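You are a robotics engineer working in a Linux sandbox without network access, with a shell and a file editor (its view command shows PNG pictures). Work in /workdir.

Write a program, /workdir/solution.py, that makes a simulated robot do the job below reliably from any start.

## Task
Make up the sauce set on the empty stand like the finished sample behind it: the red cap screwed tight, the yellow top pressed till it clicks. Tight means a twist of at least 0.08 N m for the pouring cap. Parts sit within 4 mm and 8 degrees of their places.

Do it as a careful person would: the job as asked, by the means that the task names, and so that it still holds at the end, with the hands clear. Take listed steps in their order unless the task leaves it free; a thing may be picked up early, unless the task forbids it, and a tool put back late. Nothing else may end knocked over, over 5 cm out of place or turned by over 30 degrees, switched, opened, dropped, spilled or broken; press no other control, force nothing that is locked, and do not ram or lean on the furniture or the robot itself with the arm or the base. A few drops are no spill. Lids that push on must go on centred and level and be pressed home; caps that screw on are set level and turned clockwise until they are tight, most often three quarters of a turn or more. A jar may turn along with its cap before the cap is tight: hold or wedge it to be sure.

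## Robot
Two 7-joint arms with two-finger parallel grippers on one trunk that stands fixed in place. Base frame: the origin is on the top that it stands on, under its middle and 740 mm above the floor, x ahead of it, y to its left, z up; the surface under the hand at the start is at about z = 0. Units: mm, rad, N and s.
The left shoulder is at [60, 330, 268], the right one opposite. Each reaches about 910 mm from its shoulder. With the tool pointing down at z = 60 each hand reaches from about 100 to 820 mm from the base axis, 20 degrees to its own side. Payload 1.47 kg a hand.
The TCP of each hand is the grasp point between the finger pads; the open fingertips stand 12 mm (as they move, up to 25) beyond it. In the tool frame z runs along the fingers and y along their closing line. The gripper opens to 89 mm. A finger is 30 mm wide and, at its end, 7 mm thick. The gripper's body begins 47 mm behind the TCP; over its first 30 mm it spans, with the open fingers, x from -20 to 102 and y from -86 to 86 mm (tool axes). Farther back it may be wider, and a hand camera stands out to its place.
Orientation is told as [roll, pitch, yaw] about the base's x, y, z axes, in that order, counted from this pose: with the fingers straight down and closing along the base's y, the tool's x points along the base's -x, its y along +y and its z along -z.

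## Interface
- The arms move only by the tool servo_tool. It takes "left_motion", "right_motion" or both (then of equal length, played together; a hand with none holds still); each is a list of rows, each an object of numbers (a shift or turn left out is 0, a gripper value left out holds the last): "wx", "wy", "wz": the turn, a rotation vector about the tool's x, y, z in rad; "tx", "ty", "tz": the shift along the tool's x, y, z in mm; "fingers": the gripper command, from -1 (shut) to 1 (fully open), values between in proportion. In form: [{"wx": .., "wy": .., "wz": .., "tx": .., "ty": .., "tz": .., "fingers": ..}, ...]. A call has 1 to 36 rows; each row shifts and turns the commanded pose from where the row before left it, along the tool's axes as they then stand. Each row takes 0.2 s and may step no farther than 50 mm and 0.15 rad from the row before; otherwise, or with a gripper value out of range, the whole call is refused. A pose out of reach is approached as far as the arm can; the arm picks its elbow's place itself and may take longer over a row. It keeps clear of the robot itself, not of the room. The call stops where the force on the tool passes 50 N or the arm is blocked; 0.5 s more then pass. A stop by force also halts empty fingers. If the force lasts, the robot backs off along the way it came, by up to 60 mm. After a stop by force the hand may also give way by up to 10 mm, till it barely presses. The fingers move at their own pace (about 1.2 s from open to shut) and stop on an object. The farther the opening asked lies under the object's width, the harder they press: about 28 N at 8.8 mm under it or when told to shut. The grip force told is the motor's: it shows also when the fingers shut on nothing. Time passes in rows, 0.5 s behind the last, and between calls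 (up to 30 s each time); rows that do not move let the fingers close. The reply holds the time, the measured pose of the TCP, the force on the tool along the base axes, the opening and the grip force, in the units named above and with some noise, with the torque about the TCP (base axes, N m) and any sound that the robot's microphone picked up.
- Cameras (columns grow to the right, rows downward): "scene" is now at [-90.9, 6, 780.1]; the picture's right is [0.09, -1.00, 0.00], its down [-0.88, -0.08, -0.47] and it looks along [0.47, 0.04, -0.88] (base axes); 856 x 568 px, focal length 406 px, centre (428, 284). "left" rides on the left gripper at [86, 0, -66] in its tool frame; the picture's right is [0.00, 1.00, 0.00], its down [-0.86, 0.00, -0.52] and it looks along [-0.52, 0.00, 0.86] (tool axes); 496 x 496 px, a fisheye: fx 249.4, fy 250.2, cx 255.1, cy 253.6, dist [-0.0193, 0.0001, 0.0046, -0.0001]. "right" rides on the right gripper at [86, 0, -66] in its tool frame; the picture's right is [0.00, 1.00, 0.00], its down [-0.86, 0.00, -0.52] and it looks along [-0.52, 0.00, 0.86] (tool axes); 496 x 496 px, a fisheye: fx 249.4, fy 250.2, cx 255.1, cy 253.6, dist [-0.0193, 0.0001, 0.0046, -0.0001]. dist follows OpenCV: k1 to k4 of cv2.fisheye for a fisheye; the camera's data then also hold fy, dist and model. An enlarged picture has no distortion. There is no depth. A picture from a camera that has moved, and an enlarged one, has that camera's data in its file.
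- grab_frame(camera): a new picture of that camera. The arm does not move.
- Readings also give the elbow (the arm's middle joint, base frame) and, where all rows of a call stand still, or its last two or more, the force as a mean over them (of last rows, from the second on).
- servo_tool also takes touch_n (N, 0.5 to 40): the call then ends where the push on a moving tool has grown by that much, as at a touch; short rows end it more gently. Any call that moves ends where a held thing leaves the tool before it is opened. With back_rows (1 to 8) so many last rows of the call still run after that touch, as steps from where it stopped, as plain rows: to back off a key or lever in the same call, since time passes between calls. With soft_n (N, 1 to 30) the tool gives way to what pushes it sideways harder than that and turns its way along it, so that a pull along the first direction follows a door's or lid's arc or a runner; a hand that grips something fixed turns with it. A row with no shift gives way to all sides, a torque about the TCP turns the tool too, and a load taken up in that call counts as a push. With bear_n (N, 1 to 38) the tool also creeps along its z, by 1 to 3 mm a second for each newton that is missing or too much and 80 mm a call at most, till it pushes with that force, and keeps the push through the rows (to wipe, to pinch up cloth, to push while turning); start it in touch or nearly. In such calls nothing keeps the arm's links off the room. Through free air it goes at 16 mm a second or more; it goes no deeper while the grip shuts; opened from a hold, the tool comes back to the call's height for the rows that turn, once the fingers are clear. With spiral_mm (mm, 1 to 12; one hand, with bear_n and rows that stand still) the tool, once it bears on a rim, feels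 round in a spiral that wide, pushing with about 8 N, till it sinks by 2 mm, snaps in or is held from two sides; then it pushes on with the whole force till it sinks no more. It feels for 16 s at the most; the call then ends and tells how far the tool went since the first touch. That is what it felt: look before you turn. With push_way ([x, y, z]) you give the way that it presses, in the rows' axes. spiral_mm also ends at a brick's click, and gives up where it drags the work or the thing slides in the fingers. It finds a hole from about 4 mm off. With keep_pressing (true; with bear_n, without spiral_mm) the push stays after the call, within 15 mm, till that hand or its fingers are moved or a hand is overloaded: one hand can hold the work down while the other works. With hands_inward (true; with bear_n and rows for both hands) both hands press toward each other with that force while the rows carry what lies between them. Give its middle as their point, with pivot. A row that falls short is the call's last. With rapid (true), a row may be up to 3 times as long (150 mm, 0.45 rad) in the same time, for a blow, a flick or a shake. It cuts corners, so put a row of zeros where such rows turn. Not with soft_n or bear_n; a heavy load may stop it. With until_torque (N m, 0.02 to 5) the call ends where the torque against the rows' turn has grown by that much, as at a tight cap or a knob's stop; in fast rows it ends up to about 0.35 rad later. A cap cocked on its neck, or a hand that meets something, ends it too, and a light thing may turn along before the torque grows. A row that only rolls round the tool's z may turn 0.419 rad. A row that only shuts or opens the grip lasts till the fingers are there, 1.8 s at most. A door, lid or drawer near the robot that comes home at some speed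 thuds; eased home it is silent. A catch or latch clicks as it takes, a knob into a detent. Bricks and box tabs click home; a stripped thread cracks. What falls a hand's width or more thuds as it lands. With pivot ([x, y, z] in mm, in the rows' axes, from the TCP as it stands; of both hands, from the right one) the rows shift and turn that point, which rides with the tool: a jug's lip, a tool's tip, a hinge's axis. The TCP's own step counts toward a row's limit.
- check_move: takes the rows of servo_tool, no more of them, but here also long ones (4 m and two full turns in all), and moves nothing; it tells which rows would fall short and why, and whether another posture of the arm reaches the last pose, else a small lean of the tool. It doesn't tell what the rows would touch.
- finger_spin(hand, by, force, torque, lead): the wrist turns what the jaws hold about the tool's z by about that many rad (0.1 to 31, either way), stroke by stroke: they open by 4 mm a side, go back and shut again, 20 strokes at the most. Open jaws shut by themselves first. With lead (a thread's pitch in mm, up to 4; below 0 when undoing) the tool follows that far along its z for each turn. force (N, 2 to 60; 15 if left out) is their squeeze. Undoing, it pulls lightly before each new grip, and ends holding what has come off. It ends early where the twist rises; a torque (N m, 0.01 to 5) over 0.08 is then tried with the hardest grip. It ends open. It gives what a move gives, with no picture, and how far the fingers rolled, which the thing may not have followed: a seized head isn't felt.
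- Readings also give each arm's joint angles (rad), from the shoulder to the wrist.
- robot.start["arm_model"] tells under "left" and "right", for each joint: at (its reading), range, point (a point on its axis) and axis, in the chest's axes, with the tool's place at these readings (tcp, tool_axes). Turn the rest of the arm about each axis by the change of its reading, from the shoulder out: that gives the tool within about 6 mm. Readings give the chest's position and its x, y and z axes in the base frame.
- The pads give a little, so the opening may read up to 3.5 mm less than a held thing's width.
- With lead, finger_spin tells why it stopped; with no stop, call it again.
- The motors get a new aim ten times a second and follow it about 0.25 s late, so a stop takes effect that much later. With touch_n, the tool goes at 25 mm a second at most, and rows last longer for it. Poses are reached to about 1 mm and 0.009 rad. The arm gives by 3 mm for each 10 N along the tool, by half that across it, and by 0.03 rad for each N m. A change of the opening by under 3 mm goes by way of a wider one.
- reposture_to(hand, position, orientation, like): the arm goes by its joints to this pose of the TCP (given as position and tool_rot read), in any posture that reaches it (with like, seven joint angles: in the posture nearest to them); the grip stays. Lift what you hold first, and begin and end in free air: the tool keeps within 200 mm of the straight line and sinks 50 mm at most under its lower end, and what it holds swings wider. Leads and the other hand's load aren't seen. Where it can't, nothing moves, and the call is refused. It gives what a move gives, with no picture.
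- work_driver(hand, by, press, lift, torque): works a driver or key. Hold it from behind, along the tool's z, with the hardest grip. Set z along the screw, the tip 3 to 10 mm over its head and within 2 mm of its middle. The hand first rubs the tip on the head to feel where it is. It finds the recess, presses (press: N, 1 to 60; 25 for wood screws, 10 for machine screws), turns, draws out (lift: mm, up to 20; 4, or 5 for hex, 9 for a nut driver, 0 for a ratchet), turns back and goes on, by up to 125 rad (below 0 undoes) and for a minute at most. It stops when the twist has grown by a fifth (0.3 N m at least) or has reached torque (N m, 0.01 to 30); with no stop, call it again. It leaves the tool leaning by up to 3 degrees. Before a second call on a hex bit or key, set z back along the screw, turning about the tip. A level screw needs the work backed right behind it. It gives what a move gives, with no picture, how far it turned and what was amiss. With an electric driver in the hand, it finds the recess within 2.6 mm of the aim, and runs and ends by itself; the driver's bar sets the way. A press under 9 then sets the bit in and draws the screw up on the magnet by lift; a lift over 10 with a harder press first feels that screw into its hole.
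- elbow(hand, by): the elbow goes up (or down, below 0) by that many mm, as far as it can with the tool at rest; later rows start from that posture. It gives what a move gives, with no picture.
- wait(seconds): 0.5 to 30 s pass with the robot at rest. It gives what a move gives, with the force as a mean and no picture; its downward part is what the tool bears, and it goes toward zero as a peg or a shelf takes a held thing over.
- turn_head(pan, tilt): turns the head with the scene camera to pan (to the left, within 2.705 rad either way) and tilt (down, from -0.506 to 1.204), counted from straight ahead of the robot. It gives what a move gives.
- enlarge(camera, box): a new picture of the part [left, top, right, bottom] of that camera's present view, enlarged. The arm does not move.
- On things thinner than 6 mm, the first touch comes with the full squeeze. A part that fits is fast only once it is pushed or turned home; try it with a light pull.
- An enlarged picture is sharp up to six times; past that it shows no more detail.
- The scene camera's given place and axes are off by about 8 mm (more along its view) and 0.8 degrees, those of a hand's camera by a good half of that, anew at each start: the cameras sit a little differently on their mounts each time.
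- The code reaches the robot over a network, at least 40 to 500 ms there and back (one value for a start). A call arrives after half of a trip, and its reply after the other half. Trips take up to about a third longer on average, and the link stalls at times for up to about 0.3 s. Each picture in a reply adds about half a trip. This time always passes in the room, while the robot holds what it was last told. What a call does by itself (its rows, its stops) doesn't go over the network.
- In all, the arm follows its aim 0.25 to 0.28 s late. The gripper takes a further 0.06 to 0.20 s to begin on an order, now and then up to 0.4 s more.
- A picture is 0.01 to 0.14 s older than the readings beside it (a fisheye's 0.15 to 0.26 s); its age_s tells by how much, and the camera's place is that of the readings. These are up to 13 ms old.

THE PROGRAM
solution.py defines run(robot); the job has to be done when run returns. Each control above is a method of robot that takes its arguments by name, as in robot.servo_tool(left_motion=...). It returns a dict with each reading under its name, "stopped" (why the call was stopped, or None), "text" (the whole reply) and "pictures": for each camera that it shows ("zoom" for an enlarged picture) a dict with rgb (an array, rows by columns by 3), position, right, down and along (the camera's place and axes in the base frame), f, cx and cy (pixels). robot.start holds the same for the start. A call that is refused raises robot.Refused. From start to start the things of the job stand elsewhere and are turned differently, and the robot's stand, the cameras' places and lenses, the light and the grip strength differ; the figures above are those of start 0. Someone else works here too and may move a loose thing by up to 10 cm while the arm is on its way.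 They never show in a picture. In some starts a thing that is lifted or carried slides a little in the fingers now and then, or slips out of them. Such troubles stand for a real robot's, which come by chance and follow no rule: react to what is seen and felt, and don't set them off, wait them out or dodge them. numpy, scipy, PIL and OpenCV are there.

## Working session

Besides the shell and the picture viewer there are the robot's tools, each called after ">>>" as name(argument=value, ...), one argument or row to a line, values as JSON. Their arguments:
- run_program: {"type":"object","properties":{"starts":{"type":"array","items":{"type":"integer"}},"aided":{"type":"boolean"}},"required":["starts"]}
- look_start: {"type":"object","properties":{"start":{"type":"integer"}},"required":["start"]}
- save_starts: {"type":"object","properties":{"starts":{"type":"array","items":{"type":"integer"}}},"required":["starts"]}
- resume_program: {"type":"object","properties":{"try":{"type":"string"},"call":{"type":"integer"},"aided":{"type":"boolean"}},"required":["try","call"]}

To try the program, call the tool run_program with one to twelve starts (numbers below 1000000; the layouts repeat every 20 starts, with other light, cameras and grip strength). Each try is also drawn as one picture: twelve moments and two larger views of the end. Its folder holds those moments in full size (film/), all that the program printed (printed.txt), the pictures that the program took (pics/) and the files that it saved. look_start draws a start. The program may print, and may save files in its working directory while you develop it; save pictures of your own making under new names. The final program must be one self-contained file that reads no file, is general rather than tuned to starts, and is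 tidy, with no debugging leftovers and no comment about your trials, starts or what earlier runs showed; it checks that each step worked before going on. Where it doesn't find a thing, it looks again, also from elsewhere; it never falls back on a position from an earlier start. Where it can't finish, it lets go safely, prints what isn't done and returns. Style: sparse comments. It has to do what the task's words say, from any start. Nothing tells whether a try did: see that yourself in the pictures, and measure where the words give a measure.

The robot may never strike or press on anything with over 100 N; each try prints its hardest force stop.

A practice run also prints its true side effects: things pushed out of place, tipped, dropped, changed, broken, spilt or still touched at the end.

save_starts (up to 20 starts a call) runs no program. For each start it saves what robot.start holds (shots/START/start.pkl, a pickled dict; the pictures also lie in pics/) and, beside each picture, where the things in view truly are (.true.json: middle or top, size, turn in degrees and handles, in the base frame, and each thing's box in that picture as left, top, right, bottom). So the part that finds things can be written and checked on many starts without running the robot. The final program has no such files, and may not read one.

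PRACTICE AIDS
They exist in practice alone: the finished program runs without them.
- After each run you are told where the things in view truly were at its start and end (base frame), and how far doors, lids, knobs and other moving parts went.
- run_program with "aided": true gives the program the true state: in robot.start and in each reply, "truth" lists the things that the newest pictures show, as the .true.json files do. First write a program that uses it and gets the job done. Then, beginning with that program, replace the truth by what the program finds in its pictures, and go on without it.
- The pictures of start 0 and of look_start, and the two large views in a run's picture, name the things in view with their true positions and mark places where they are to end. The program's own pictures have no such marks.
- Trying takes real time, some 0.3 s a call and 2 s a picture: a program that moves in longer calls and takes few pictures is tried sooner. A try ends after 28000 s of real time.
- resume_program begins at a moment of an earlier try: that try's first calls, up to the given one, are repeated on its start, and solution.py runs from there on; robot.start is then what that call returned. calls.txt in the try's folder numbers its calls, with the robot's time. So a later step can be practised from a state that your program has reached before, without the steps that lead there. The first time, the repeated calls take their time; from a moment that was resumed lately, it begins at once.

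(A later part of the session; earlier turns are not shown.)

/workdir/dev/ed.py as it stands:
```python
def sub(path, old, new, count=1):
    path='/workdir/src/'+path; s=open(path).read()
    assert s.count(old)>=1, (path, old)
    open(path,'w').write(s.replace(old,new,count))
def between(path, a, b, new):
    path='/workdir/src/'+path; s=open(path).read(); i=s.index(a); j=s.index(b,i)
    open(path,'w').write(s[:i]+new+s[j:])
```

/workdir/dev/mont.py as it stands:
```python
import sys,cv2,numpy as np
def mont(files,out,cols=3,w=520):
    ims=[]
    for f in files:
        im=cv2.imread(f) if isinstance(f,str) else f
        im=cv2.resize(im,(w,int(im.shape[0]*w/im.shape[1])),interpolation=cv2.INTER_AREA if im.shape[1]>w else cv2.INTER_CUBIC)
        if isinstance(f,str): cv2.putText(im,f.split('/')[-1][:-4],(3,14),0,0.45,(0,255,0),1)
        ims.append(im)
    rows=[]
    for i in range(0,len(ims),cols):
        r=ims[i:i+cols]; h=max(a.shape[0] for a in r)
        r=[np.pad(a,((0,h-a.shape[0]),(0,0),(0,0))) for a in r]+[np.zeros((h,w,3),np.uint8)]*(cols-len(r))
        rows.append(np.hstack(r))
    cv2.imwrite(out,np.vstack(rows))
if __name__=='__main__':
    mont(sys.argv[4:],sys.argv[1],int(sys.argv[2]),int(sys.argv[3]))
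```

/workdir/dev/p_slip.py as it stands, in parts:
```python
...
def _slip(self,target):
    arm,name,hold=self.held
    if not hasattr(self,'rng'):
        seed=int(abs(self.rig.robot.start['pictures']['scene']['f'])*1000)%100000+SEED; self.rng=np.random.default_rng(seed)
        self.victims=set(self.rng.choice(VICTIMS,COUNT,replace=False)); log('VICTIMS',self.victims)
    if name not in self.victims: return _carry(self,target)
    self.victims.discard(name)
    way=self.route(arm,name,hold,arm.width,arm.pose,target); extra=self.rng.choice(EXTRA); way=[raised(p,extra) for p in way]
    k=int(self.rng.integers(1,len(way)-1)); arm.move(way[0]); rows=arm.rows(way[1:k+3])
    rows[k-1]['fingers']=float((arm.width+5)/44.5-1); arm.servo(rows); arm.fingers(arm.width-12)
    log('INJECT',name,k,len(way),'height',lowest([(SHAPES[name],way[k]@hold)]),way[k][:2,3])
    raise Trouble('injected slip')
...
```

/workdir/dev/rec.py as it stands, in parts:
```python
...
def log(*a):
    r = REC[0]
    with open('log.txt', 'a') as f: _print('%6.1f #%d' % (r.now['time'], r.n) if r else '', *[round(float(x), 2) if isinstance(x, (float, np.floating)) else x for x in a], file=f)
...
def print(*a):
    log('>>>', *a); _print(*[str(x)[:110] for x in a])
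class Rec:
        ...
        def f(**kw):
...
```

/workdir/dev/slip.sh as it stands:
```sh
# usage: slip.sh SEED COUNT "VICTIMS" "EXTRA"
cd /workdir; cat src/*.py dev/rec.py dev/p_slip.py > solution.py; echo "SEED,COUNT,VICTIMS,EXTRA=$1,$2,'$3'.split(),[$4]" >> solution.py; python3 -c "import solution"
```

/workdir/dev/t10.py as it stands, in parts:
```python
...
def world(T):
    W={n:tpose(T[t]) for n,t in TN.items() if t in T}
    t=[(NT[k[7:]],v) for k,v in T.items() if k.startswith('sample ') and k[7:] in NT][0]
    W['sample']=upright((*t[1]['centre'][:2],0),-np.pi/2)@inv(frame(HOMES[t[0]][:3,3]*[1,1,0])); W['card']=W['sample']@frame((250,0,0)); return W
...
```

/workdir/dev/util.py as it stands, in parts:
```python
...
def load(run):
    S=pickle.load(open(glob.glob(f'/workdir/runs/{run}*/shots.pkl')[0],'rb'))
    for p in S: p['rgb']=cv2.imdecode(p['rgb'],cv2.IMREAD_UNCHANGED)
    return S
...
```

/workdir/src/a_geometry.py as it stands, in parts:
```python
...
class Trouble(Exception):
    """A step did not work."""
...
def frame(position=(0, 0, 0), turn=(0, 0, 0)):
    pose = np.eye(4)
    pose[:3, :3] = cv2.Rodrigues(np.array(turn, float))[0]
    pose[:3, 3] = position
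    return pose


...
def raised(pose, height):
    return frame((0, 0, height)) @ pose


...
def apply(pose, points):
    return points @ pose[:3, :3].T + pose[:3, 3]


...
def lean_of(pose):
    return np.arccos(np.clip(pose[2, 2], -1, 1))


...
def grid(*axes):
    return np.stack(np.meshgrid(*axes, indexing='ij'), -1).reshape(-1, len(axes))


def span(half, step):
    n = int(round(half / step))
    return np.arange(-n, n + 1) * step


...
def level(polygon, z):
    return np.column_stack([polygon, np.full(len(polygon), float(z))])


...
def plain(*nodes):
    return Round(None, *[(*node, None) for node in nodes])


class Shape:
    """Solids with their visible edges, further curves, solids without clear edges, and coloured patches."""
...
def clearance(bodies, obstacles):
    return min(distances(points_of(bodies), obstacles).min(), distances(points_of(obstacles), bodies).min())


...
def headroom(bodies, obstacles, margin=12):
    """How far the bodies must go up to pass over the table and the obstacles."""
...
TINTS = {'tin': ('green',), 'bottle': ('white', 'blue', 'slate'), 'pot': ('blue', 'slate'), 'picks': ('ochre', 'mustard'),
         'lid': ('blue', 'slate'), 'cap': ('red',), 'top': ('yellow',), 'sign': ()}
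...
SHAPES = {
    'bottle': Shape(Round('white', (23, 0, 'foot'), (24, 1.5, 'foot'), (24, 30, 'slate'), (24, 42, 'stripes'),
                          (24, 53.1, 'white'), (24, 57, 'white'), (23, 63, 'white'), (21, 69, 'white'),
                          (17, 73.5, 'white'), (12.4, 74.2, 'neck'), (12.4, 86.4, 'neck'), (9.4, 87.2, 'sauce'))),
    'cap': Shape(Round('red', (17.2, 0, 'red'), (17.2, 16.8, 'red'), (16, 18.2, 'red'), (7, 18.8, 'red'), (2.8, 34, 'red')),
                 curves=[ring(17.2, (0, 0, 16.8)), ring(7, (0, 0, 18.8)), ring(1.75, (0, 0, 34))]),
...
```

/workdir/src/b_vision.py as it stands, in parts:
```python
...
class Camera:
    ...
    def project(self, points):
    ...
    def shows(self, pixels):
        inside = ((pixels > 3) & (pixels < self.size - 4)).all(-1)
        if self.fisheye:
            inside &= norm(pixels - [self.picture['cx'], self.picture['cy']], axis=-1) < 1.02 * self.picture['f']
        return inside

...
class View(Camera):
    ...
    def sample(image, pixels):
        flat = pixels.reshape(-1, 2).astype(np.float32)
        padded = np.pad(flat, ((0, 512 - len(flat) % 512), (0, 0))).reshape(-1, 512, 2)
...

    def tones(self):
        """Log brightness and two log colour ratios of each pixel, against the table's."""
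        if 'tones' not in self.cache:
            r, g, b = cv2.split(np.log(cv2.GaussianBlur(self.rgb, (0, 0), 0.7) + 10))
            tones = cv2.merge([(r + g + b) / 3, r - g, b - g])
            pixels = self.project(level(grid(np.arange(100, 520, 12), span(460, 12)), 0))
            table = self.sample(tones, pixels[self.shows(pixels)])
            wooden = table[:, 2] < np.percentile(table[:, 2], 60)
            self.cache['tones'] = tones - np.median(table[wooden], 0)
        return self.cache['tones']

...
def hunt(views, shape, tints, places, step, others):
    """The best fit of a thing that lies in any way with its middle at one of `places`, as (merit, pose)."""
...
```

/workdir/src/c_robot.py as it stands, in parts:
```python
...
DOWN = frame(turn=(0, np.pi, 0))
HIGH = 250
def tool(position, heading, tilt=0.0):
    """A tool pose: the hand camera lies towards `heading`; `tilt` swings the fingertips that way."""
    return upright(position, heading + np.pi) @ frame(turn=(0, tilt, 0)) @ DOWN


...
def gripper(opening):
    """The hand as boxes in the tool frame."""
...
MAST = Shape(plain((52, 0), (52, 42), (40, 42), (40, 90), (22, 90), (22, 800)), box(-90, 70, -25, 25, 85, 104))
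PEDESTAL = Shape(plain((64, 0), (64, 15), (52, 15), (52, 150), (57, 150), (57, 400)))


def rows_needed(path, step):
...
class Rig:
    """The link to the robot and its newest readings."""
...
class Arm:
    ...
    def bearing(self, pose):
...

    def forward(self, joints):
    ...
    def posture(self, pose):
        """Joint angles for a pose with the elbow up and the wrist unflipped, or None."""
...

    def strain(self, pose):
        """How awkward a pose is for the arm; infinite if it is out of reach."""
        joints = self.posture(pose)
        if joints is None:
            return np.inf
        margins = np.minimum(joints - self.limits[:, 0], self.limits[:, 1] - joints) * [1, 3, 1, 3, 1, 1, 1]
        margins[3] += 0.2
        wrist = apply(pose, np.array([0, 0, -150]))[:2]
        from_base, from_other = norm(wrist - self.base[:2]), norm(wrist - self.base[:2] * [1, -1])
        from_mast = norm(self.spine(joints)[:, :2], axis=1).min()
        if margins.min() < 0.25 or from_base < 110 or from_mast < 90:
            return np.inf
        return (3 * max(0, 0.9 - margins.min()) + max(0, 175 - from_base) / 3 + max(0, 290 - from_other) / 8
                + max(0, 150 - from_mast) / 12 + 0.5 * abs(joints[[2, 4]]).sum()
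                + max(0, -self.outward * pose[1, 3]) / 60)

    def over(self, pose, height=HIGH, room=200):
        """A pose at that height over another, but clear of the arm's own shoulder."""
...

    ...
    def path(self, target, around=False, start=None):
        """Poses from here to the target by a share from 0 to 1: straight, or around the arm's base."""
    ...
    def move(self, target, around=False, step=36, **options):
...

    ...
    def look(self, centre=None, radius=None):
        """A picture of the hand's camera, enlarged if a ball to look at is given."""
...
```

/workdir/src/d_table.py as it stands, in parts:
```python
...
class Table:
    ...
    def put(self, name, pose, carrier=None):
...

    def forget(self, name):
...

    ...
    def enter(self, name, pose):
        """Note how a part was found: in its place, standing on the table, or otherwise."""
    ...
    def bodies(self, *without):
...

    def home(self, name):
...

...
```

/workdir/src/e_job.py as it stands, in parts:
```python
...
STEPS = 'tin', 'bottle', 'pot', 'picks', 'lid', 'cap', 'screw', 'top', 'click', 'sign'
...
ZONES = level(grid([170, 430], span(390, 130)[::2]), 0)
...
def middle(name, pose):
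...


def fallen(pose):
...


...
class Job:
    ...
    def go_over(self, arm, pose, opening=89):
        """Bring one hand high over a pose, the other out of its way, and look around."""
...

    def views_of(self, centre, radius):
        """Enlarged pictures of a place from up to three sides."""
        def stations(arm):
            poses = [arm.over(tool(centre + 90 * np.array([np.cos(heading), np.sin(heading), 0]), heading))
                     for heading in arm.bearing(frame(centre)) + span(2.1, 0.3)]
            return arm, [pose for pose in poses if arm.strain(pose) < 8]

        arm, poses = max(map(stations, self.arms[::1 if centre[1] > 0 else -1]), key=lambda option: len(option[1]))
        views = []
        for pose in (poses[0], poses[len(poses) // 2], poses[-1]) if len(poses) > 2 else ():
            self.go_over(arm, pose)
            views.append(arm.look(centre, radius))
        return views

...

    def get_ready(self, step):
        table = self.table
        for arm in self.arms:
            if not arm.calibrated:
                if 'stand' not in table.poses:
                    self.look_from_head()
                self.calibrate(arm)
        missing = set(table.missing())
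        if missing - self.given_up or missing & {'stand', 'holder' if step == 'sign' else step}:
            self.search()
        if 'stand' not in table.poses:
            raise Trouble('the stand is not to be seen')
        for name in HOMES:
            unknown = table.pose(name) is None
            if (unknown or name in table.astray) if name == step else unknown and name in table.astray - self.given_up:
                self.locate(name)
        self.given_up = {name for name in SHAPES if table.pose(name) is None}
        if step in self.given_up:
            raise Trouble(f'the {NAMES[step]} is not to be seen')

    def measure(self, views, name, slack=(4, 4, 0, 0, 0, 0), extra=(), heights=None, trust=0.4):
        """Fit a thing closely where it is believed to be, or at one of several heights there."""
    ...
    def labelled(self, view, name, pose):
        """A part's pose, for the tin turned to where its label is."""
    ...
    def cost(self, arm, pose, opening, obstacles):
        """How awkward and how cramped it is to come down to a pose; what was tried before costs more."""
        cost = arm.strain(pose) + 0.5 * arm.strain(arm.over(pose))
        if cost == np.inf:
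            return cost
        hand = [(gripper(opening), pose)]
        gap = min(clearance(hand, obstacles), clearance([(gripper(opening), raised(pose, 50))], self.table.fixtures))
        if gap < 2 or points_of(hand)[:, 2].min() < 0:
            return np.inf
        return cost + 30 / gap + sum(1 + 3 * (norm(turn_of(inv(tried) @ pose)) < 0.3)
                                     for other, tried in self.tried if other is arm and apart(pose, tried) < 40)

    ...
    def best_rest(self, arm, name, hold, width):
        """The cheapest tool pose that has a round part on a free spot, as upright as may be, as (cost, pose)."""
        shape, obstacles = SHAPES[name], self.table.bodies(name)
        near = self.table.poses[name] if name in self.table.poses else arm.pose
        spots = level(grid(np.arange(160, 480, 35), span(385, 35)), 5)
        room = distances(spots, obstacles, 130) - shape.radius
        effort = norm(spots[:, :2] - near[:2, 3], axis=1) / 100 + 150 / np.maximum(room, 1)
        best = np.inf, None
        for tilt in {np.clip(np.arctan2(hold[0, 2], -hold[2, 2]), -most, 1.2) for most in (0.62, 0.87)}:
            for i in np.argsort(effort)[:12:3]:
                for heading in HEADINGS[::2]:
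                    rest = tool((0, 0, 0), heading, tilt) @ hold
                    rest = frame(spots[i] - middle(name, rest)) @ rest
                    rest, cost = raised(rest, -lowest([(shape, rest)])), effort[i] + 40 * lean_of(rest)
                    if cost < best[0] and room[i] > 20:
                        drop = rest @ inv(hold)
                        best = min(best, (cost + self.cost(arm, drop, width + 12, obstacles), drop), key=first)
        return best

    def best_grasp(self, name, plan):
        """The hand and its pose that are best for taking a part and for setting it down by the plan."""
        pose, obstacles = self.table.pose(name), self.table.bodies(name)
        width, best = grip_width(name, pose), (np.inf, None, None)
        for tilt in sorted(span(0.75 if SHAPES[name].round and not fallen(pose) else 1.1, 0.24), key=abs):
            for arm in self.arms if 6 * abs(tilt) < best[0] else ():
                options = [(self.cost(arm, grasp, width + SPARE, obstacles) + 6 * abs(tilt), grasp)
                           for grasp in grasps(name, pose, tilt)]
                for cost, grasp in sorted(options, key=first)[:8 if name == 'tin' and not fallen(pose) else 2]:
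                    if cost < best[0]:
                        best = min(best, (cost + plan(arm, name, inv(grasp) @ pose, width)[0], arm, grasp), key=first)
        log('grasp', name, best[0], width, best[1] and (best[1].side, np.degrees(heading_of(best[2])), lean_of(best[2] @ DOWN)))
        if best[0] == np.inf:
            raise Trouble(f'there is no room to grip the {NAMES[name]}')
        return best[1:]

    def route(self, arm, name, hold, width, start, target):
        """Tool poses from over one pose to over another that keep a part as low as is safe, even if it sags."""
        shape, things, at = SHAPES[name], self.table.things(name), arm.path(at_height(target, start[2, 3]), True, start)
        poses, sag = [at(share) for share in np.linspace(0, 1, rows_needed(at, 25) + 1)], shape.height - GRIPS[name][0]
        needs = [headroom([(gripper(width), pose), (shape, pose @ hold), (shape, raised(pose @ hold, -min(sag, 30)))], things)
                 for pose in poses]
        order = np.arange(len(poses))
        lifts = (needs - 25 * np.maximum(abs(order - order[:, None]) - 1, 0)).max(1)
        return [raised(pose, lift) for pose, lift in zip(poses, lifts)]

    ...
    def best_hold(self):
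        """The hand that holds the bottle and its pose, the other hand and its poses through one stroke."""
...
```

```bash
cd /workdir; sed -n 178,232p runs/027_start0/log.txt | cut -c1-230; sed -n 462,476p runs/027_start0/log.txt | cut -c1-230
```

```text
 908.5 #382    HELD pot [ 375. -271.   65.] 39.2 27.9 [ 0.5  1.1 -0.6]
 913.3 #383    HELD pot [ 344. -240.   68.] 39.2 27.8 [-0.5  0.6 -1.1]
 916.9 #385 STEP pot 916.9
 935.3 #399 hunt pot 180 3 0.87 (array([ 335.2 , -245.99,   22.4 ]), 178.0708292355475)
 962.8 #408 hunt pot 15 3 0.78 (array([ 335.33, -246.25,   22.03]), 177.774410664423)
 962.8 #408 ENTER pot astray [ 335.33 -246.25   22.03] err [ 0.33 -0.25 -0.97] lean 177.77 true 179
 962.8 #408 grasp pot 61.2 40 ('left', 22.28718524371438, 0.9600000000000002)
1006.3 #416 measure pot 0.84 [-0.96 -0.51  0.  ] [-0.  0. -0.]
1011.5 #418 measure pot 0.55 [-0.37 -0.2   0.  ] [-0.  0. -0.]
1015.8 #421 measure pot 0.74 [-0.9   0.11  0.  ] [-0.  0. -0.]
1018.0 #422 gripped pot 40.0 28.5
1018.0 #423 measure pot 0.63 [0.01 0.28 0.  ] [-0.  0. -0.]
1020.7 #424    HELD pot [ 344. -242.   42.] 40.0 28.5 [-0.2 -0.6  0.4]
1020.7 #424 route [36. 35. 35. 34. 34. 33. 33. 34. 34. 35. 35. 36. 36. 37. 37. 34. 33. 34. 34. 34. 35.]
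1022.4 #425    HELD pot [ 343. -242.   67.] 39.3 28.0 [-0.4 -0.8 -0.5]
1027.5 #426    HELD pot [ 344. -242.   81.] 39.3 27.9 [ 0.1 -0.7 -0.7]
1030.8 #427    HELD pot [ 393. -226.   62.] 39.3 28.1 [ 0.4  0.3 -0.5]
1030.8 #427    REPLY servo_tool {'stopped': 'stopped in row 13 (left hand): the arm was blocked (hand on something outside); the commanded pose is now the measured one'}
1032.3 #428    TRUTH mustard pot [406.0, -246.0, 50.0] -> [411.0, -269.0, 20.0] yaw 31.0 tilt 90
1034.7 #429 STEP pot 1034.7
1058.2 #444 hunt pot 180 3 0.76 (array([ 411.51, -269.76,   20.46]), 89.60790727451715)
1086.2 #453 hunt pot 15 3 0.57 (array([ 412.54, -269.32,   18.53]), 89.7405226949736)
1086.2 #453 ENTER pot astray [ 412.54 -269.32   18.53] err [ 1.54 -0.32 -1.47] lean 89.74 true 90
1086.2 #453 grasp pot 10.37 40 ('right', -58.8757777631729, 0.7200000000000002)
1114.0 #460 measure pot 0.48 [-0.26 -0.94  0.  ] [ 0. -0. -0.]
1120.4 #462 measure pot 0.44 [-0.13 -0.63  0.  ] [ 0. -0. -0.]
1125.2 #465 measure pot 0.48 [ 0.46 -0.41  0.  ] [ 0. -0. -0.]
1128.5 #467 gripped pot 39.9 28.0
1128.5 #468 measure pot 0.54 [ 1.16 -1.54  0.  ] [ 0. -0. -0.]
1131.3 #469    HELD pot [ 417. -279.   29.] 39.9 28.0 [ 0.5  0.1 -0.4]
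1131.3 #469 route [35. 35. 35. 34. 34. 34. 34. 34. 34. 33. 33. 33. 33. 33. 33. 34. 34. 34. 34. 34. 34. 35. 35. 35.]
1132.7 #470    HELD pot [ 417. -280.   53.] 39.9 27.4 [-0.6  0.5 -1. ]
1138.3 #471    HELD pot [ 416. -280.   66.] 39.9 28.0 [-0.7 -0.3 -1. ]
1142.5 #472    HELD pot [ 370. -291.   65.] 39.9 27.7 [-0.2 -0.7 -0.8]
1146.2 #474 STEP pot 1146.2
1166.9 #488 hunt pot 180 3 0.59 (array([ 370.05, -282.64,   22.95]), 0.3499278702373961)
1194.4 #497 hunt pot 15 3 0.5 (array([ 369.87, -283.07,   24.16]), 177.56439552842136)
1194.4 #497 ENTER pot astray [ 369.87 -283.07   24.16] err [-0.13 -0.07  1.16] lean 177.56 true 0
1194.4 #497 grasp pot 65.1 40 ('left', 54.08857805095225, 0.9600000000000002)
1236.6 #505 measure pot 0.81 [0.58 0.64 0.  ] [-0. -0.  0.]
1241.4 #507 measure pot 0.68 [-1.28 -1.45  0.  ] [-0. -0.  0.]
1244.6 #509 measure pot 0.69 [0.54 0.1  0.  ] [-0. -0.  0.]
1246.8 #510 gripped pot 39.7 27.5
1246.8 #511 measure pot 0.65 [-0.47 -0.31  0.  ] [-0. -0.  0.]
1249.5 #512    HELD pot [ 377. -274.   43.] 39.7 27.5 [-0.2 -0.2  0.4]
1249.5 #512 route [35. 36. 35. 35. 34. 34. 33. 33. 33. 34. 34. 35. 35. 36. 36. 37. 37. 34. 33. 33. 34. 34. 34.]
1251.2 #513    HELD pot [ 377. -274.   68.] 39.7 28.1 [-0.5 -0.2 -1. ]
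1256.6 #514    HELD pot [ 376. -275.   77.] 39.7 27.6 [-0.4  0.1 -0.6]
1260.3 #515    TRUTH spice tin [324.0, 108.0, 41.0] -> [326.0, 106.0, 41.0] yaw -173.0 tilt 0
1260.3 #515    HELD pot [ 393. -224.   64.] 39.7 28.0 [ 0.1 -0.9 -1.1]
1260.3 #515    REPLY servo_tool {'stopped': 'stopped in row 15 (left hand): the arm was blocked (hand on something outside); the commanded pose is now the measured one'}
1261.6 #516    TRUTH mustard pot [409.0, -245.0, 49.0] -> [421.0, -251.0, 20.0] yaw 34.0 tilt 90
1264.0 #517 STEP pot 1264.0
1286.8 #532 hunt pot 180 3 0.71 (array([ 419.88, -251.42,   19.8 ]), 89.6972466357053)
1314.4 #541 hunt pot 15 3 0.64 (array([ 419.99, -251.8 ,   20.21]), 89.69726955185702)
2753.7 #1155 grasp pot 64.86 40 ('left', 30.106463044451758, 0.9600000000000005)
2797.2 #1163 measure pot 0.81 [-0.6  -0.69  0.  ] [ 0. -0.  0.]
2802.2 #1165 measure pot 0.55 [-0.44 -0.37  0.  ] [ 0. -0.  0.]
2807.8 #1169 measure pot 0.71 [ 0.34 -0.28  0.  ] [ 0. -0.  0.]
2809.9 #1170 gripped pot 39.6 28.2
2809.9 #1171 measure pot 0.64 [-0.21 -0.09  0.  ] [ 0. -0.  0.]
2812.7 #1172    HELD pot [ 344. -276.   42.] 39.6 28.2 [ 0.7  0.9 -0.2]
2812.7 #1172 route [36. 35. 35. 34. 34. 33. 33. 34. 34. 35. 35. 36. 36. 37. 37. 34. 33. 34. 34. 34. 35.]
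2814.4 #1173    HELD pot [ 343. -276.   68.] 39.6 27.8 [-0.1  0.  -0.5]
2819.4 #1174    HELD pot [ 344. -276.   80.] 39.6 27.5 [ 0.3 -0.3 -1.1]
2823.4 #1175    HELD pot [ 394. -260.   61.] 39.6 28.9 [-1.   0.  -1.5]
2823.4 #1175    REPLY servo_tool {'stopped': 'stopped in row 16 (left hand): the arm was blocked (hand on something outside); the commanded pose is now the measured one'}
2824.8 #1176    TRUTH mustard pot [407.0, -280.0, 46.0] -> [408.0, -300.0, 20.0] yaw -155.0 tilt 90
2827.3 #1177 STEP pot 2827.3
2849.4 #1192 hunt pot 180 3 0.76 (array([ 408.85, -299.41,   20.21]), 89.97843365532569)
```

```bash
cd /workdir; export OMP_NUM_THREADS=1 OPENBLAS_NUM_THREADS=1; cat dev/t31.py; cat > dev/t39.py <<'EOF'
from util import *
st=pickle.load(open('shots/0/start.pkl','rb'))
class R: start=st
rig=Rig(R); arm=Arm(rig,'left')
for tilt in (0,1.2,-0.87,-1.03):
  for h in (-1.0,-1+np.pi):
    pose=tool((393,-226,62),h,tilt); j=arm.posture(pose)
    if j is None: print(tilt,h,'none'); continue
    p,piv,ax=arm.forward(j)
    print(tilt,h,j,'\n',piv[3:],'\n local',apply(inv(pose),piv[4:]))
EOF
python3 dev/t39.py
```

```text
from util import *
from t10 import world,F
class Fake: pass
for run in list(F)[int(sys.argv[1]):int(sys.argv[2])]:
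    S=load(run); W=world(S[-1]['truth']); r=Fake(); r.start=pickle.load(open('shots/%d/start.pkl'%(int(run[-2:])%20),'rb')); j=Job(r)
    for n,p in W.items():
        if n not in('sign','card'): j.table.poses[n]=p
    print('=====',run)
    for st in STEPS:
        t=time.time()
        try:
            if st in HOMES:
                w=GRIPS[st][1]; arm,g=j.best_grasp(st,j.best_drop); hold=inv(g)@j.table.pose(st); c,d=j.best_drop(arm,st,hold,w)
                way=j.route(arm,st,hold,w,g,d)
                print('      t %.1f'%(time.time()-t), np.array([lowest([(SHAPES[st],p@hold)]) for p in way]).round(), 'min clear %.1f'%min(clearance([(gripper(w),p),(SHAPES[st],p@hold)],j.table.bodies(st)) for p in way))
        except Trouble as e: print('!!!!!',st,e)
        if st in HOMES: j.table.put(st,j.table.home(st),'stand')
0 -1.0 [1.03 0.79 0.   1.38 0.   0.97 0.03] 
 [[ 185.86  119.94  437.24]
 [ 353.62 -160.41  308.82]
 [ 353.62 -160.41  308.82]
 [ 392.7  -225.66  211.85]] 
 local [[ -76.47   -2.31 -246.82]
 [ -76.47   -2.31 -246.82]
 [  -0.45    0.07 -149.85]]
0 2.141592653589793 [ 1.03  0.79 -0.    1.38  0.    0.97 -3.11] 
 [[ 185.91  119.98  437.24]
 [ 353.75 -160.33  308.82]
 [ 353.75 -160.33  308.82]
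 [ 392.84 -225.57  211.85]] 
 local [[  76.47    2.45 -246.82]
 [  76.47    2.45 -246.82]
 [   0.45    0.1  -149.85]]
1.2 -1.0 [ 1.07  0.91 -0.02  2.09  0.06 -1.05  0.01] 
 [[ 187.16   99.84  407.53]
 [ 254.27   -8.97   80.59]
 [ 254.27   -8.97   80.59]
 [ 317.5  -108.55  116.29]] 
 local [[ -76.01   -0.52 -246.82]
 [ -76.01   -0.52 -246.82]
 [   0.      0.07 -149.81]]
1.2 2.141592653589793 none
-0.87 -1.0 none
-0.87 2.141592653589793 [ 1.17  0.69 -0.16  2.13 -0.06 -0.54 -2.99] 
 [[ 156.21  124.7   460.85]
 [ 274.68  -20.12  163.82]
 [ 274.68  -20.12  163.82]
 [ 331.11 -129.57  158.69]] 
 local [[  75.11   11.67 -246.93]
 [  75.11   11.67 -246.93]
 [  -0.01    0.02 -149.93]]
-1.03 -1.0 none
-1.03 2.141592653589793 [ 1.16  0.78 -0.13  2.13  0.01 -0.8  -3.04] 
 [[ 164.32  109.44  438.5 ]
 [ 264.44  -10.83  124.26]
 [ 264.44  -10.83  124.26]
 [ 323.67 -117.88  139.13]] 
 local [[  75.6     8.08 -246.83]
 [  75.6     8.08 -246.83]
 [   0.      0.08 -149.82]]
```

```bash
cd /workdir; export OMP_NUM_THREADS=1 OPENBLAS_NUM_THREADS=1; python3 - <<'EOF'
import sys; sys.path.insert(0,'dev')
from ed import *
sub('c_robot.py',"PEDESTAL = Shape(plain((64, 0), (64, 15), (52, 15), (52, 150), (57, 150), (57, 400)))\n",
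"PEDESTAL = Shape(plain((64, 0), (64, 15), (52, 15), (52, 150), (57, 150), (57, 400)))\nWRIST = Shape(plain((25, -60), (60, -25), (60, 25), (25, 60)))\n")
sub('c_robot.py','''    def strain(self, pose):''','''    def front(self, pose, opening):
        """The hand and the wrist as bodies, for the tool at a pose."""
        joints = self.posture(pose) if lean_of(pose @ DOWN) > 0.4 else None
        return [(gripper(opening), pose)] + ([] if joints is None else [(WRIST, frame(self.forward(joints)[1][5]))])

    def strain(self, pose):''')
sub('e_job.py',"hand = [(gripper(opening), pose)]\n","hand = arm.front(pose, opening)\n")
sub('e_job.py','''        needs = [headroom([(gripper(width), pose), (shape, pose @ hold), (shape, raised(pose @ hold, -min(sag, 30)))], things)
                 for pose in poses]''','''        needs = [headroom(arm.front(pose, width) + [(shape, raised(pose @ hold, -z)) for z in (0, min(sag, 30))], things)
                 for pose in poses]''')
sub('b_vision.py','''            pixels = self.project(level(grid(np.arange(100, 520, 12), span(460, 12)), 0))
            table = self.sample(tones, pixels[self.shows(pixels)])
''','''            pixels = self.project(level(grid(np.arange(100, 520, 12), span(460, 12)), 0))
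            pixels = pixels[self.shows(pixels)]
            table = self.sample(tones, pixels) if len(pixels) > 30 else tones[::9, ::9].reshape(-1, 3)
''')
sub('b_vision.py',"wooden = table[:, 2] < np.percentile","wooden = table[:, 2] <= np.percentile")
between('e_job.py','    def views_of(','    def get_ready(','''    def views_of(self, centre, radius, height=HIGH):
        """Enlarged pictures of a place from three sides, or none if it is out of reach."""
        def stations(arm):
            poses = [arm.over(tool(centre + 100 * np.array([np.cos(heading), np.sin(heading), 0]), heading), height)
                     for heading in arm.bearing(frame(centre)) + span(2.1, 0.3)]
            return arm, [pose for pose in poses if max(arm.strain(pose), arm.strain(arm.over(pose))) < 8]

        arm, poses = max(map(stations, self.arms[::1 if centre[1] > 0 else -1]), key=lambda option: len(option[1]))
        views = []
        for pose in (poses[0], poses[len(poses) // 2], poses[-1]) if len(poses) > 2 else ():
            self.go_over(arm, pose)
            arm.move(pose)
            views.append(arm.look(centre, radius))
        return views

    def locate(self, name):
        """Look for a part that may lie in any way, first where it was last: widely, then closely."""
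        table, shape = self.table, SHAPES[name]
        table.forget(name)
        near = middle(name, table.last.get(name, table.home(name))) * [1, 1, 0]
        stages = (180, 8, np.arange(4, 110, 8), HIGH, 0.2), (15, 3, span(15, 3), 175, 0.36)
        for centre in [near] + sorted(ZONES, key=lambda zone: norm(zone - near)):
            for radius, step, levels, height, trust in stages:
                views = self.views_of(centre, max(radius, 30 + 0.6 * shape.height), height)
                places = centre + grid(span(radius, step), span(radius, step), levels)
                merit, pose = hunt(views, shape, TINTS[name], places, step, table.bodies()) if views else (0, None)
                log('hunt', name, radius, len(views), merit, merit and (middle(name, pose), np.degrees(lean_of(pose))))
                if merit < trust:
                    break
                centre = middle(name, pose)
            else:
                return table.enter(name, self.labelled(views[1], name, pose))

''')
sub('e_job.py','''        effort = norm(spots[:, :2] - near[:2, 3], axis=1) / 100 + 150 / np.maximum(room, 1)
''','''        effort = (norm(spots[:, :2] - near[:2, 3], axis=1) / 100 + 150 / np.maximum(room, 1)
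                  + abs(norm(spots - arm.base, axis=1) - 370) / 50)
''')
sub('e_job.py',"np.argsort(effort)[:12:3]","np.argsort(effort)[:25:5]")
sub('e_job.py',"for tilt in sorted(span(0.75 if SHAPES[name].round and not fallen(pose) else 1.1, 0.24), key=abs):","for tilt in sorted(span(0.72 if SHAPES[name].round and not fallen(pose) else 0.96, 0.24), key=abs):")
EOF
grep -n "def check(self" -A4 src/e_job.py; python3 dev/t31.py 0 3 2>&1 | tail -60
```

```text
487:    def check(self):
488-        """Look the set over from three sides; a part that does not show in its place counts as astray."""
489-        table = self.table
490-        views = self.views_of(middle('stand', table.poses['stand']) + [0, 0, 35], 150)
491-        table.poses['stand'] = self.measure(views, 'stand', (2, 2, 0, 0, 0, 0.01))
===== 017_start21
grasp tin 1.5 36 ('left', -52.0, 0.0)
      t 1.2 [42. 42. 42. 42. 42. 42. 47. 72. 72. 72. 72. 72. 72. 72. 72.] min clear 40.0
grasp bottle 4.81 48 ('right', 111.0, 0.0)
      t 2.7 [ 42.  42.  42.  42.  42.  42.  42.  42.  42.  47.  72.  72.  88. 113. 113. 113.  88.] min clear 27.3
grasp pot 3.6 40 ('right', 35.0, 0.0)
      t 1.5 [33. 38. 63. 63. 63. 63. 63. 63. 63.] min clear 26.1
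grasp picks 4.03 28 ('left', 28.0, 0.0)
      t 1.6 [42. 42. 42. 42. 44. 69. 69. 69. 69. 72. 72. 72. 72. 73. 98. 98. 98. 98. 73.] min clear 25.2
grasp lid 1.79 14 ('left', -156.0, 0.0)
      t 0.8 [25. 25. 48. 55. 56. 81. 81. 81. 81.] min clear 24.5
grasp cap 3.6 34 ('left', -121.0, 0.0)
      t 1.5 [ 64.  89. 114. 139. 139. 139. 139.] min clear 39.1
grasp top 4.39 37 ('right', -76.0, 0.0)
      t 2.5 [ 24.  24.  24.  24.  24.  24.  24.  29.  54.  54.  54.  54.  54.  61.  86. 100. 100. 100. 100. 100. 100.] min clear 21.6
grasp sign 3.78 6 ('left', 93.0, 0.0)
      t 0.2 [ 66.  66.  66.  66.  66.  66.  66.  42.  42.  42.  42.  42.  42.  42.  42.  64.  89. 114. 139. 139. 139. 139. 114.  89.  72.  72.  72.] min clear 19.5
===== 017_start22
grasp tin 1.7 36 ('left', 40.0, 0.0)
      t 0.5 [ 42.  42.  42.  42.  57.  82. 107. 107. 107. 107. 107. 107.  82.  72.  72.  72.  72.  72.  72.  72.  72.  72.  72.  72.  72.] min clear 19.4
grasp bottle 6.35 48 ('right', -31.0, 0.24)
      t 3.3 [ 42.  42.  42.  42.  42.  42.  42.  42.  42.  42.  42.  44.  69.  69.  69.  69.  69.  69.  69.  72.  72.  72.  72.  72.  72.  72.  88. 113. 113. 113. 113. 113.] min clear 37.3
grasp pot 3.39 40 ('right', 179.0, 0.0)
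      t 1.4 [33. 33. 33. 33. 33. 38. 63. 63. 63. 63. 63. 63. 63.] min clear 23.1
grasp picks 2.52 28 ('right', 4.0, 0.0)
      t 0.8 [42. 47. 72. 72. 72. 73. 98. 98. 98. 98. 98. 73.] min clear 28.6
grasp lid 1.72 14 ('right', 110.0, 0.0)
      t 0.9 [ 25.  25.  43.  68.  93. 100. 100. 100. 100. 100.] min clear 26.2
grasp cap 4.35 34 ('left', -26.0, 0.24)
      t 1.9 [ 42.  64.  89. 114. 139. 139. 139. 139.] min clear 28.0
grasp top 5.5 37 ('right', 28.0, 0.24)
      t 2.6 [ 24.  24.  24.  49.  74.  99.  99.  99. 100. 100. 100. 100. 100. 100.] min clear 21.9
grasp sign 3.7 6 ('left', -93.0, 0.0)
      t 0.2 [66. 66. 66. 66. 66. 66. 47. 72. 72. 72. 72. 72. 72. 72. 72. 72.] min clear 26.5
===== 017_start23
grasp tin 2.73 36 ('left', 38.0, 0.0)
      t 0.5 [42. 42. 42. 42. 42. 42. 42. 42. 42. 42. 42. 42. 42. 42. 42. 42. 47. 72. 72. 72. 72. 72. 72. 72. 72. 72. 72. 72.] min clear 18.4
grasp bottle 6.66 48 ('right', 39.0, 0.48)
      t 2.7 [ 42.  42.  47.  72.  72.  72.  72.  88. 113. 113. 113. 113. 113. 113. 113.] min clear 33.4
grasp pot 2.04 40 ('right', 10.0, 0.0)
      t 0.8 [33. 33. 33. 38. 63. 63. 63. 63. 63. 63. 63. 63.] min clear 22.7
grasp picks 3.48 28 ('right', -3.0, 0.0)
      t 1.3 [47. 72. 72. 72. 72. 72. 73. 98. 98. 98. 98. 98. 98. 73.] min clear 20.4
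grasp lid 3.87 14 ('left', -71.0, 0.0)
      t 1.8 [25. 25. 25. 25. 25. 25. 25. 48. 55. 55. 71. 96. 96. 96. 89.] min clear 25.2
grasp cap 2.73 34 ('left', 74.0, 0.0)
      t 0.7 [ 42.  42.  56.  81. 106. 106. 114. 139. 139. 139. 139. 139. 139. 139. 139. 139. 139. 139. 139. 139. 139. 139. 139.] min clear 15.0
grasp top 1.8 37 ('right', -53.0, 0.0)
      t 1.0 [ 24.  24.  24.  24.  24.  24.  29.  54.  54.  54.  54.  61.  86. 100. 100. 100. 100. 100. 100.  95.] min clear 22.8
grasp sign 4.81 6 ('left', 87.0, 0.0)
      t 0.3 [66. 66. 66. 66. 66. 66. 66. 42. 42. 42. 42. 42. 42. 47. 72. 72. 72. 72. 72. 72. 72. 72. 72. 72.] min clear 19.1
```

```bash
cd /workdir; export OMP_NUM_THREADS=1 OPENBLAS_NUM_THREADS=1; python3 - <<'EOF'
import sys; sys.path.insert(0,'dev')
from ed import *
sub('e_job.py','''        table.poses['stand'] = self.measure(views, 'stand', (2, 2, 0, 0, 0, 0.01))
        for name in set''','''        if not views:
            raise Trouble('the set cannot be looked over')
        table.poses['stand'] = self.measure(views, 'stand', (2, 2, 0, 0, 0, 0.01))
        for name in set''')
EOF
head -20 dev/t10.py; cat > dev/t40.py <<'EOF'
from util import *
from t10 import world,F
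class Fake: pass
part,of=int(sys.argv[1]),int(sys.argv[2])
for run in list(F)[part::of]:
    S=pickle.load(open(glob.glob(f'/workdir/runs/{run}*/shots.pkl')[0],'rb')); W=world(S[-1]['truth']); r=Fake(); r.start=pickle.load(open('shots/%d/start.pkl'%(int(run.split('start')[1])%20),'rb')); j=Job(r)
    for n,p in W.items():
        if n not in('sign','card'): j.table.poses[n]=p
    for st in STEPS[:6]: j.table.put(st,j.table.home(st),'stand')
    print(run,end=' ')
    t=time.time()
    try:
        h,hp,tu,stroke=j.best_hold(); f=h.front(hp,48); print('      wrist',f[1][1][:3,3],'clear',clearance(f[1:],j.table.bodies()),'t',time.time()-t)
    except Trouble as e: print('!!!',e)
EOF
python3 dev/t40.py 0 2 > /tmp/a.txt & python3 dev/t40.py 1 2 > /tmp/b.txt; wait; cat /tmp/a.txt /tmp/b.txt
```

```text
from util import *
from multiprocessing import Pool
F=pickle.load(open('dev/fixes.pkl','rb'))
def places(step): return level(grid(np.arange(30,640,step),span(520,step)),0)
def world(T):
    W={n:tpose(T[t]) for n,t in TN.items() if t in T}
    t=[(NT[k[7:]],v) for k,v in T.items() if k.startswith('sample ') and k[7:] in NT][0]
    W['sample']=upright((*t[1]['centre'][:2],0),-np.pi/2)@inv(frame(HOMES[t[0]][:3,3]*[1,1,0])); W['card']=W['sample']@frame((250,0,0)); return W
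def one(run):
    FIX=F[run]; S=load(run); W=world(S[-1]['truth']); out=[]
    fixed=[(MAST,np.eye(4)),(PEDESTAL,frame((60,330,0))),(PEDESTAL,frame((60,-330,0)))]
    for i,p in enumerate(S):
        sc=p['hand']=='scene'
        if p['box'] is not None: continue
        if p['tag']=='cal' and i not in (5,7,15,17): continue
        v=mkview(p,FIX[p['hand']])
        for n in (['stand','sample'] if sc else ['signpost','bottle','tin','pot','picks','lid','cap','top']):
            tp=W['holder' if n=='signpost' else n]; sh=SHAPES[n]
            oth=fixed+[(SHAPES[m],W[m]) for m in ['stand','sample','card']+(['tin','pot','bottle','picks'] if n in('cap','top','lid') else []) if not sc]
            t=time.time(); pl=places(5 if sh.round else 10); pl=pl[norm(pl-v.eye,axis=1)<(2000 if sc else 560)]
017_start21 hold plan 21.56 left 60.0 1.03 [112.5   7.5]
      wrist [369.77 305.62 249.89] clear 40.0 t 0.7449259757995605
017_start23 hold plan 19.06 left 165.0 1.03 [ 37.5 -67.5]
      wrist [106.07 116.93 250.71] clear 40.0 t 0.7263400554656982
017_start25 hold plan 21.09 right -90.0 1.03 [ -37.5 -142.5]
      wrist [ 362.24 -261.52  247.76] clear 40.0 t 0.7669644355773926
017_start27 hold plan 20.72 left 75.0 1.03 [127.5  22.5]
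      wrist [319.96 281.82 249.76] clear 40.0 t 0.7005019187927246
017_start29 hold plan 19.58 left 165.0 1.03 [ 37.5 -67.5]
      wrist [ 94.76 140.91 251.17] clear 40.0 t 0.6917014122009277
018_start31 hold plan 19.49 left 165.0 1.03 [ 37.5 -67.5]
      wrist [108.5  131.67 251.14] clear 40.0 t 0.7054681777954102
018_start33 hold plan 19.73 left 165.0 1.03 [ 37.5 -67.5]
      wrist [104.84 131.41 251.03] clear 40.0 t 0.7062101364135742
018_start35 hold plan 18.38 left 150.0 1.03 [ 22.5 -75. ]
      wrist [146.43 149.91 233.59] clear 40.0 t 0.6984090805053711
018_start37 hold plan 21.74 left 45.0 1.03 [97.5 -7.5]
      wrist [390.17 282.64 250.38] clear 40.0 t 0.7899987697601318
018_start39 hold plan 19.17 left 30.0 1.03 [ 82.5 -22.5]
      wrist [413.33 142.84 248.18] clear 40.0 t 0.7249710559844971
017_start22 hold plan 19.98 left 165.0 1.03 [ 37.5 -67.5]
      wrist [104.57 140.16 251.34] clear 40.0 t 0.713125467300415
017_start24 hold plan 19.3 left 45.0 1.03 [97.5 -7.5]
      wrist [374.02 189.37 248.61] clear 40.0 t 0.724022626876831
017_start26 hold plan 20.1 left 165.0 1.03 [ 37.5 -67.5]
      wrist [ 92.57 140.57 251.13] clear 40.0 t 0.6962156295776367
017_start28 hold plan 22.62 right 15.0 1.03 [ 67.5 -37.5]
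      wrist [438.32 145.95 244.  ] clear 40.0 t 0.7071638107299805
017_start30 hold plan 21.72 left 45.0 1.03 [97.5 -7.5]
      wrist [437.3  286.1  249.71] clear 40.0 t 0.7617154121398926
018_start32 hold plan 19.45 left 165.0 1.03 [ 37.5 -67.5]
      wrist [147.77 127.94 251.03] clear 40.0 t 0.7871243953704834
018_start34 hold plan 24.1 right 0.0 1.03 [ 52.5 -52.5]
      wrist [472.17 110.8  239.98] clear 40.0 t 0.7567496299743652
018_start36 hold plan 22.07 left 45.0 1.03 [97.5 -7.5]
      wrist [405.07 293.04 250.43] clear 40.0 t 0.7488987445831299
018_start38 hold plan 20.34 left 30.0 1.03 [ 82.5 -22.5]
      wrist [406.15 197.46 250.02] clear 40.0 t 0.691030740737915
018_start40 hold plan 22.97 left 30.0 1.03 [ 82.5 -22.5]
      wrist [469.71 289.82 251.11] clear 40.0 t 0.7598681449890137
```

```bash
cd /workdir; sed -i "s/    if name not in self.victims: return _carry(self,target)/    if name not in self.victims or 'truth' not in self.rig.robot.start: return _carry(self,target)/" dev/p_slip.py; sh dev/slip.sh 1 3 "lid cap sign" "0,0,25"
```

```text
(no output)
```

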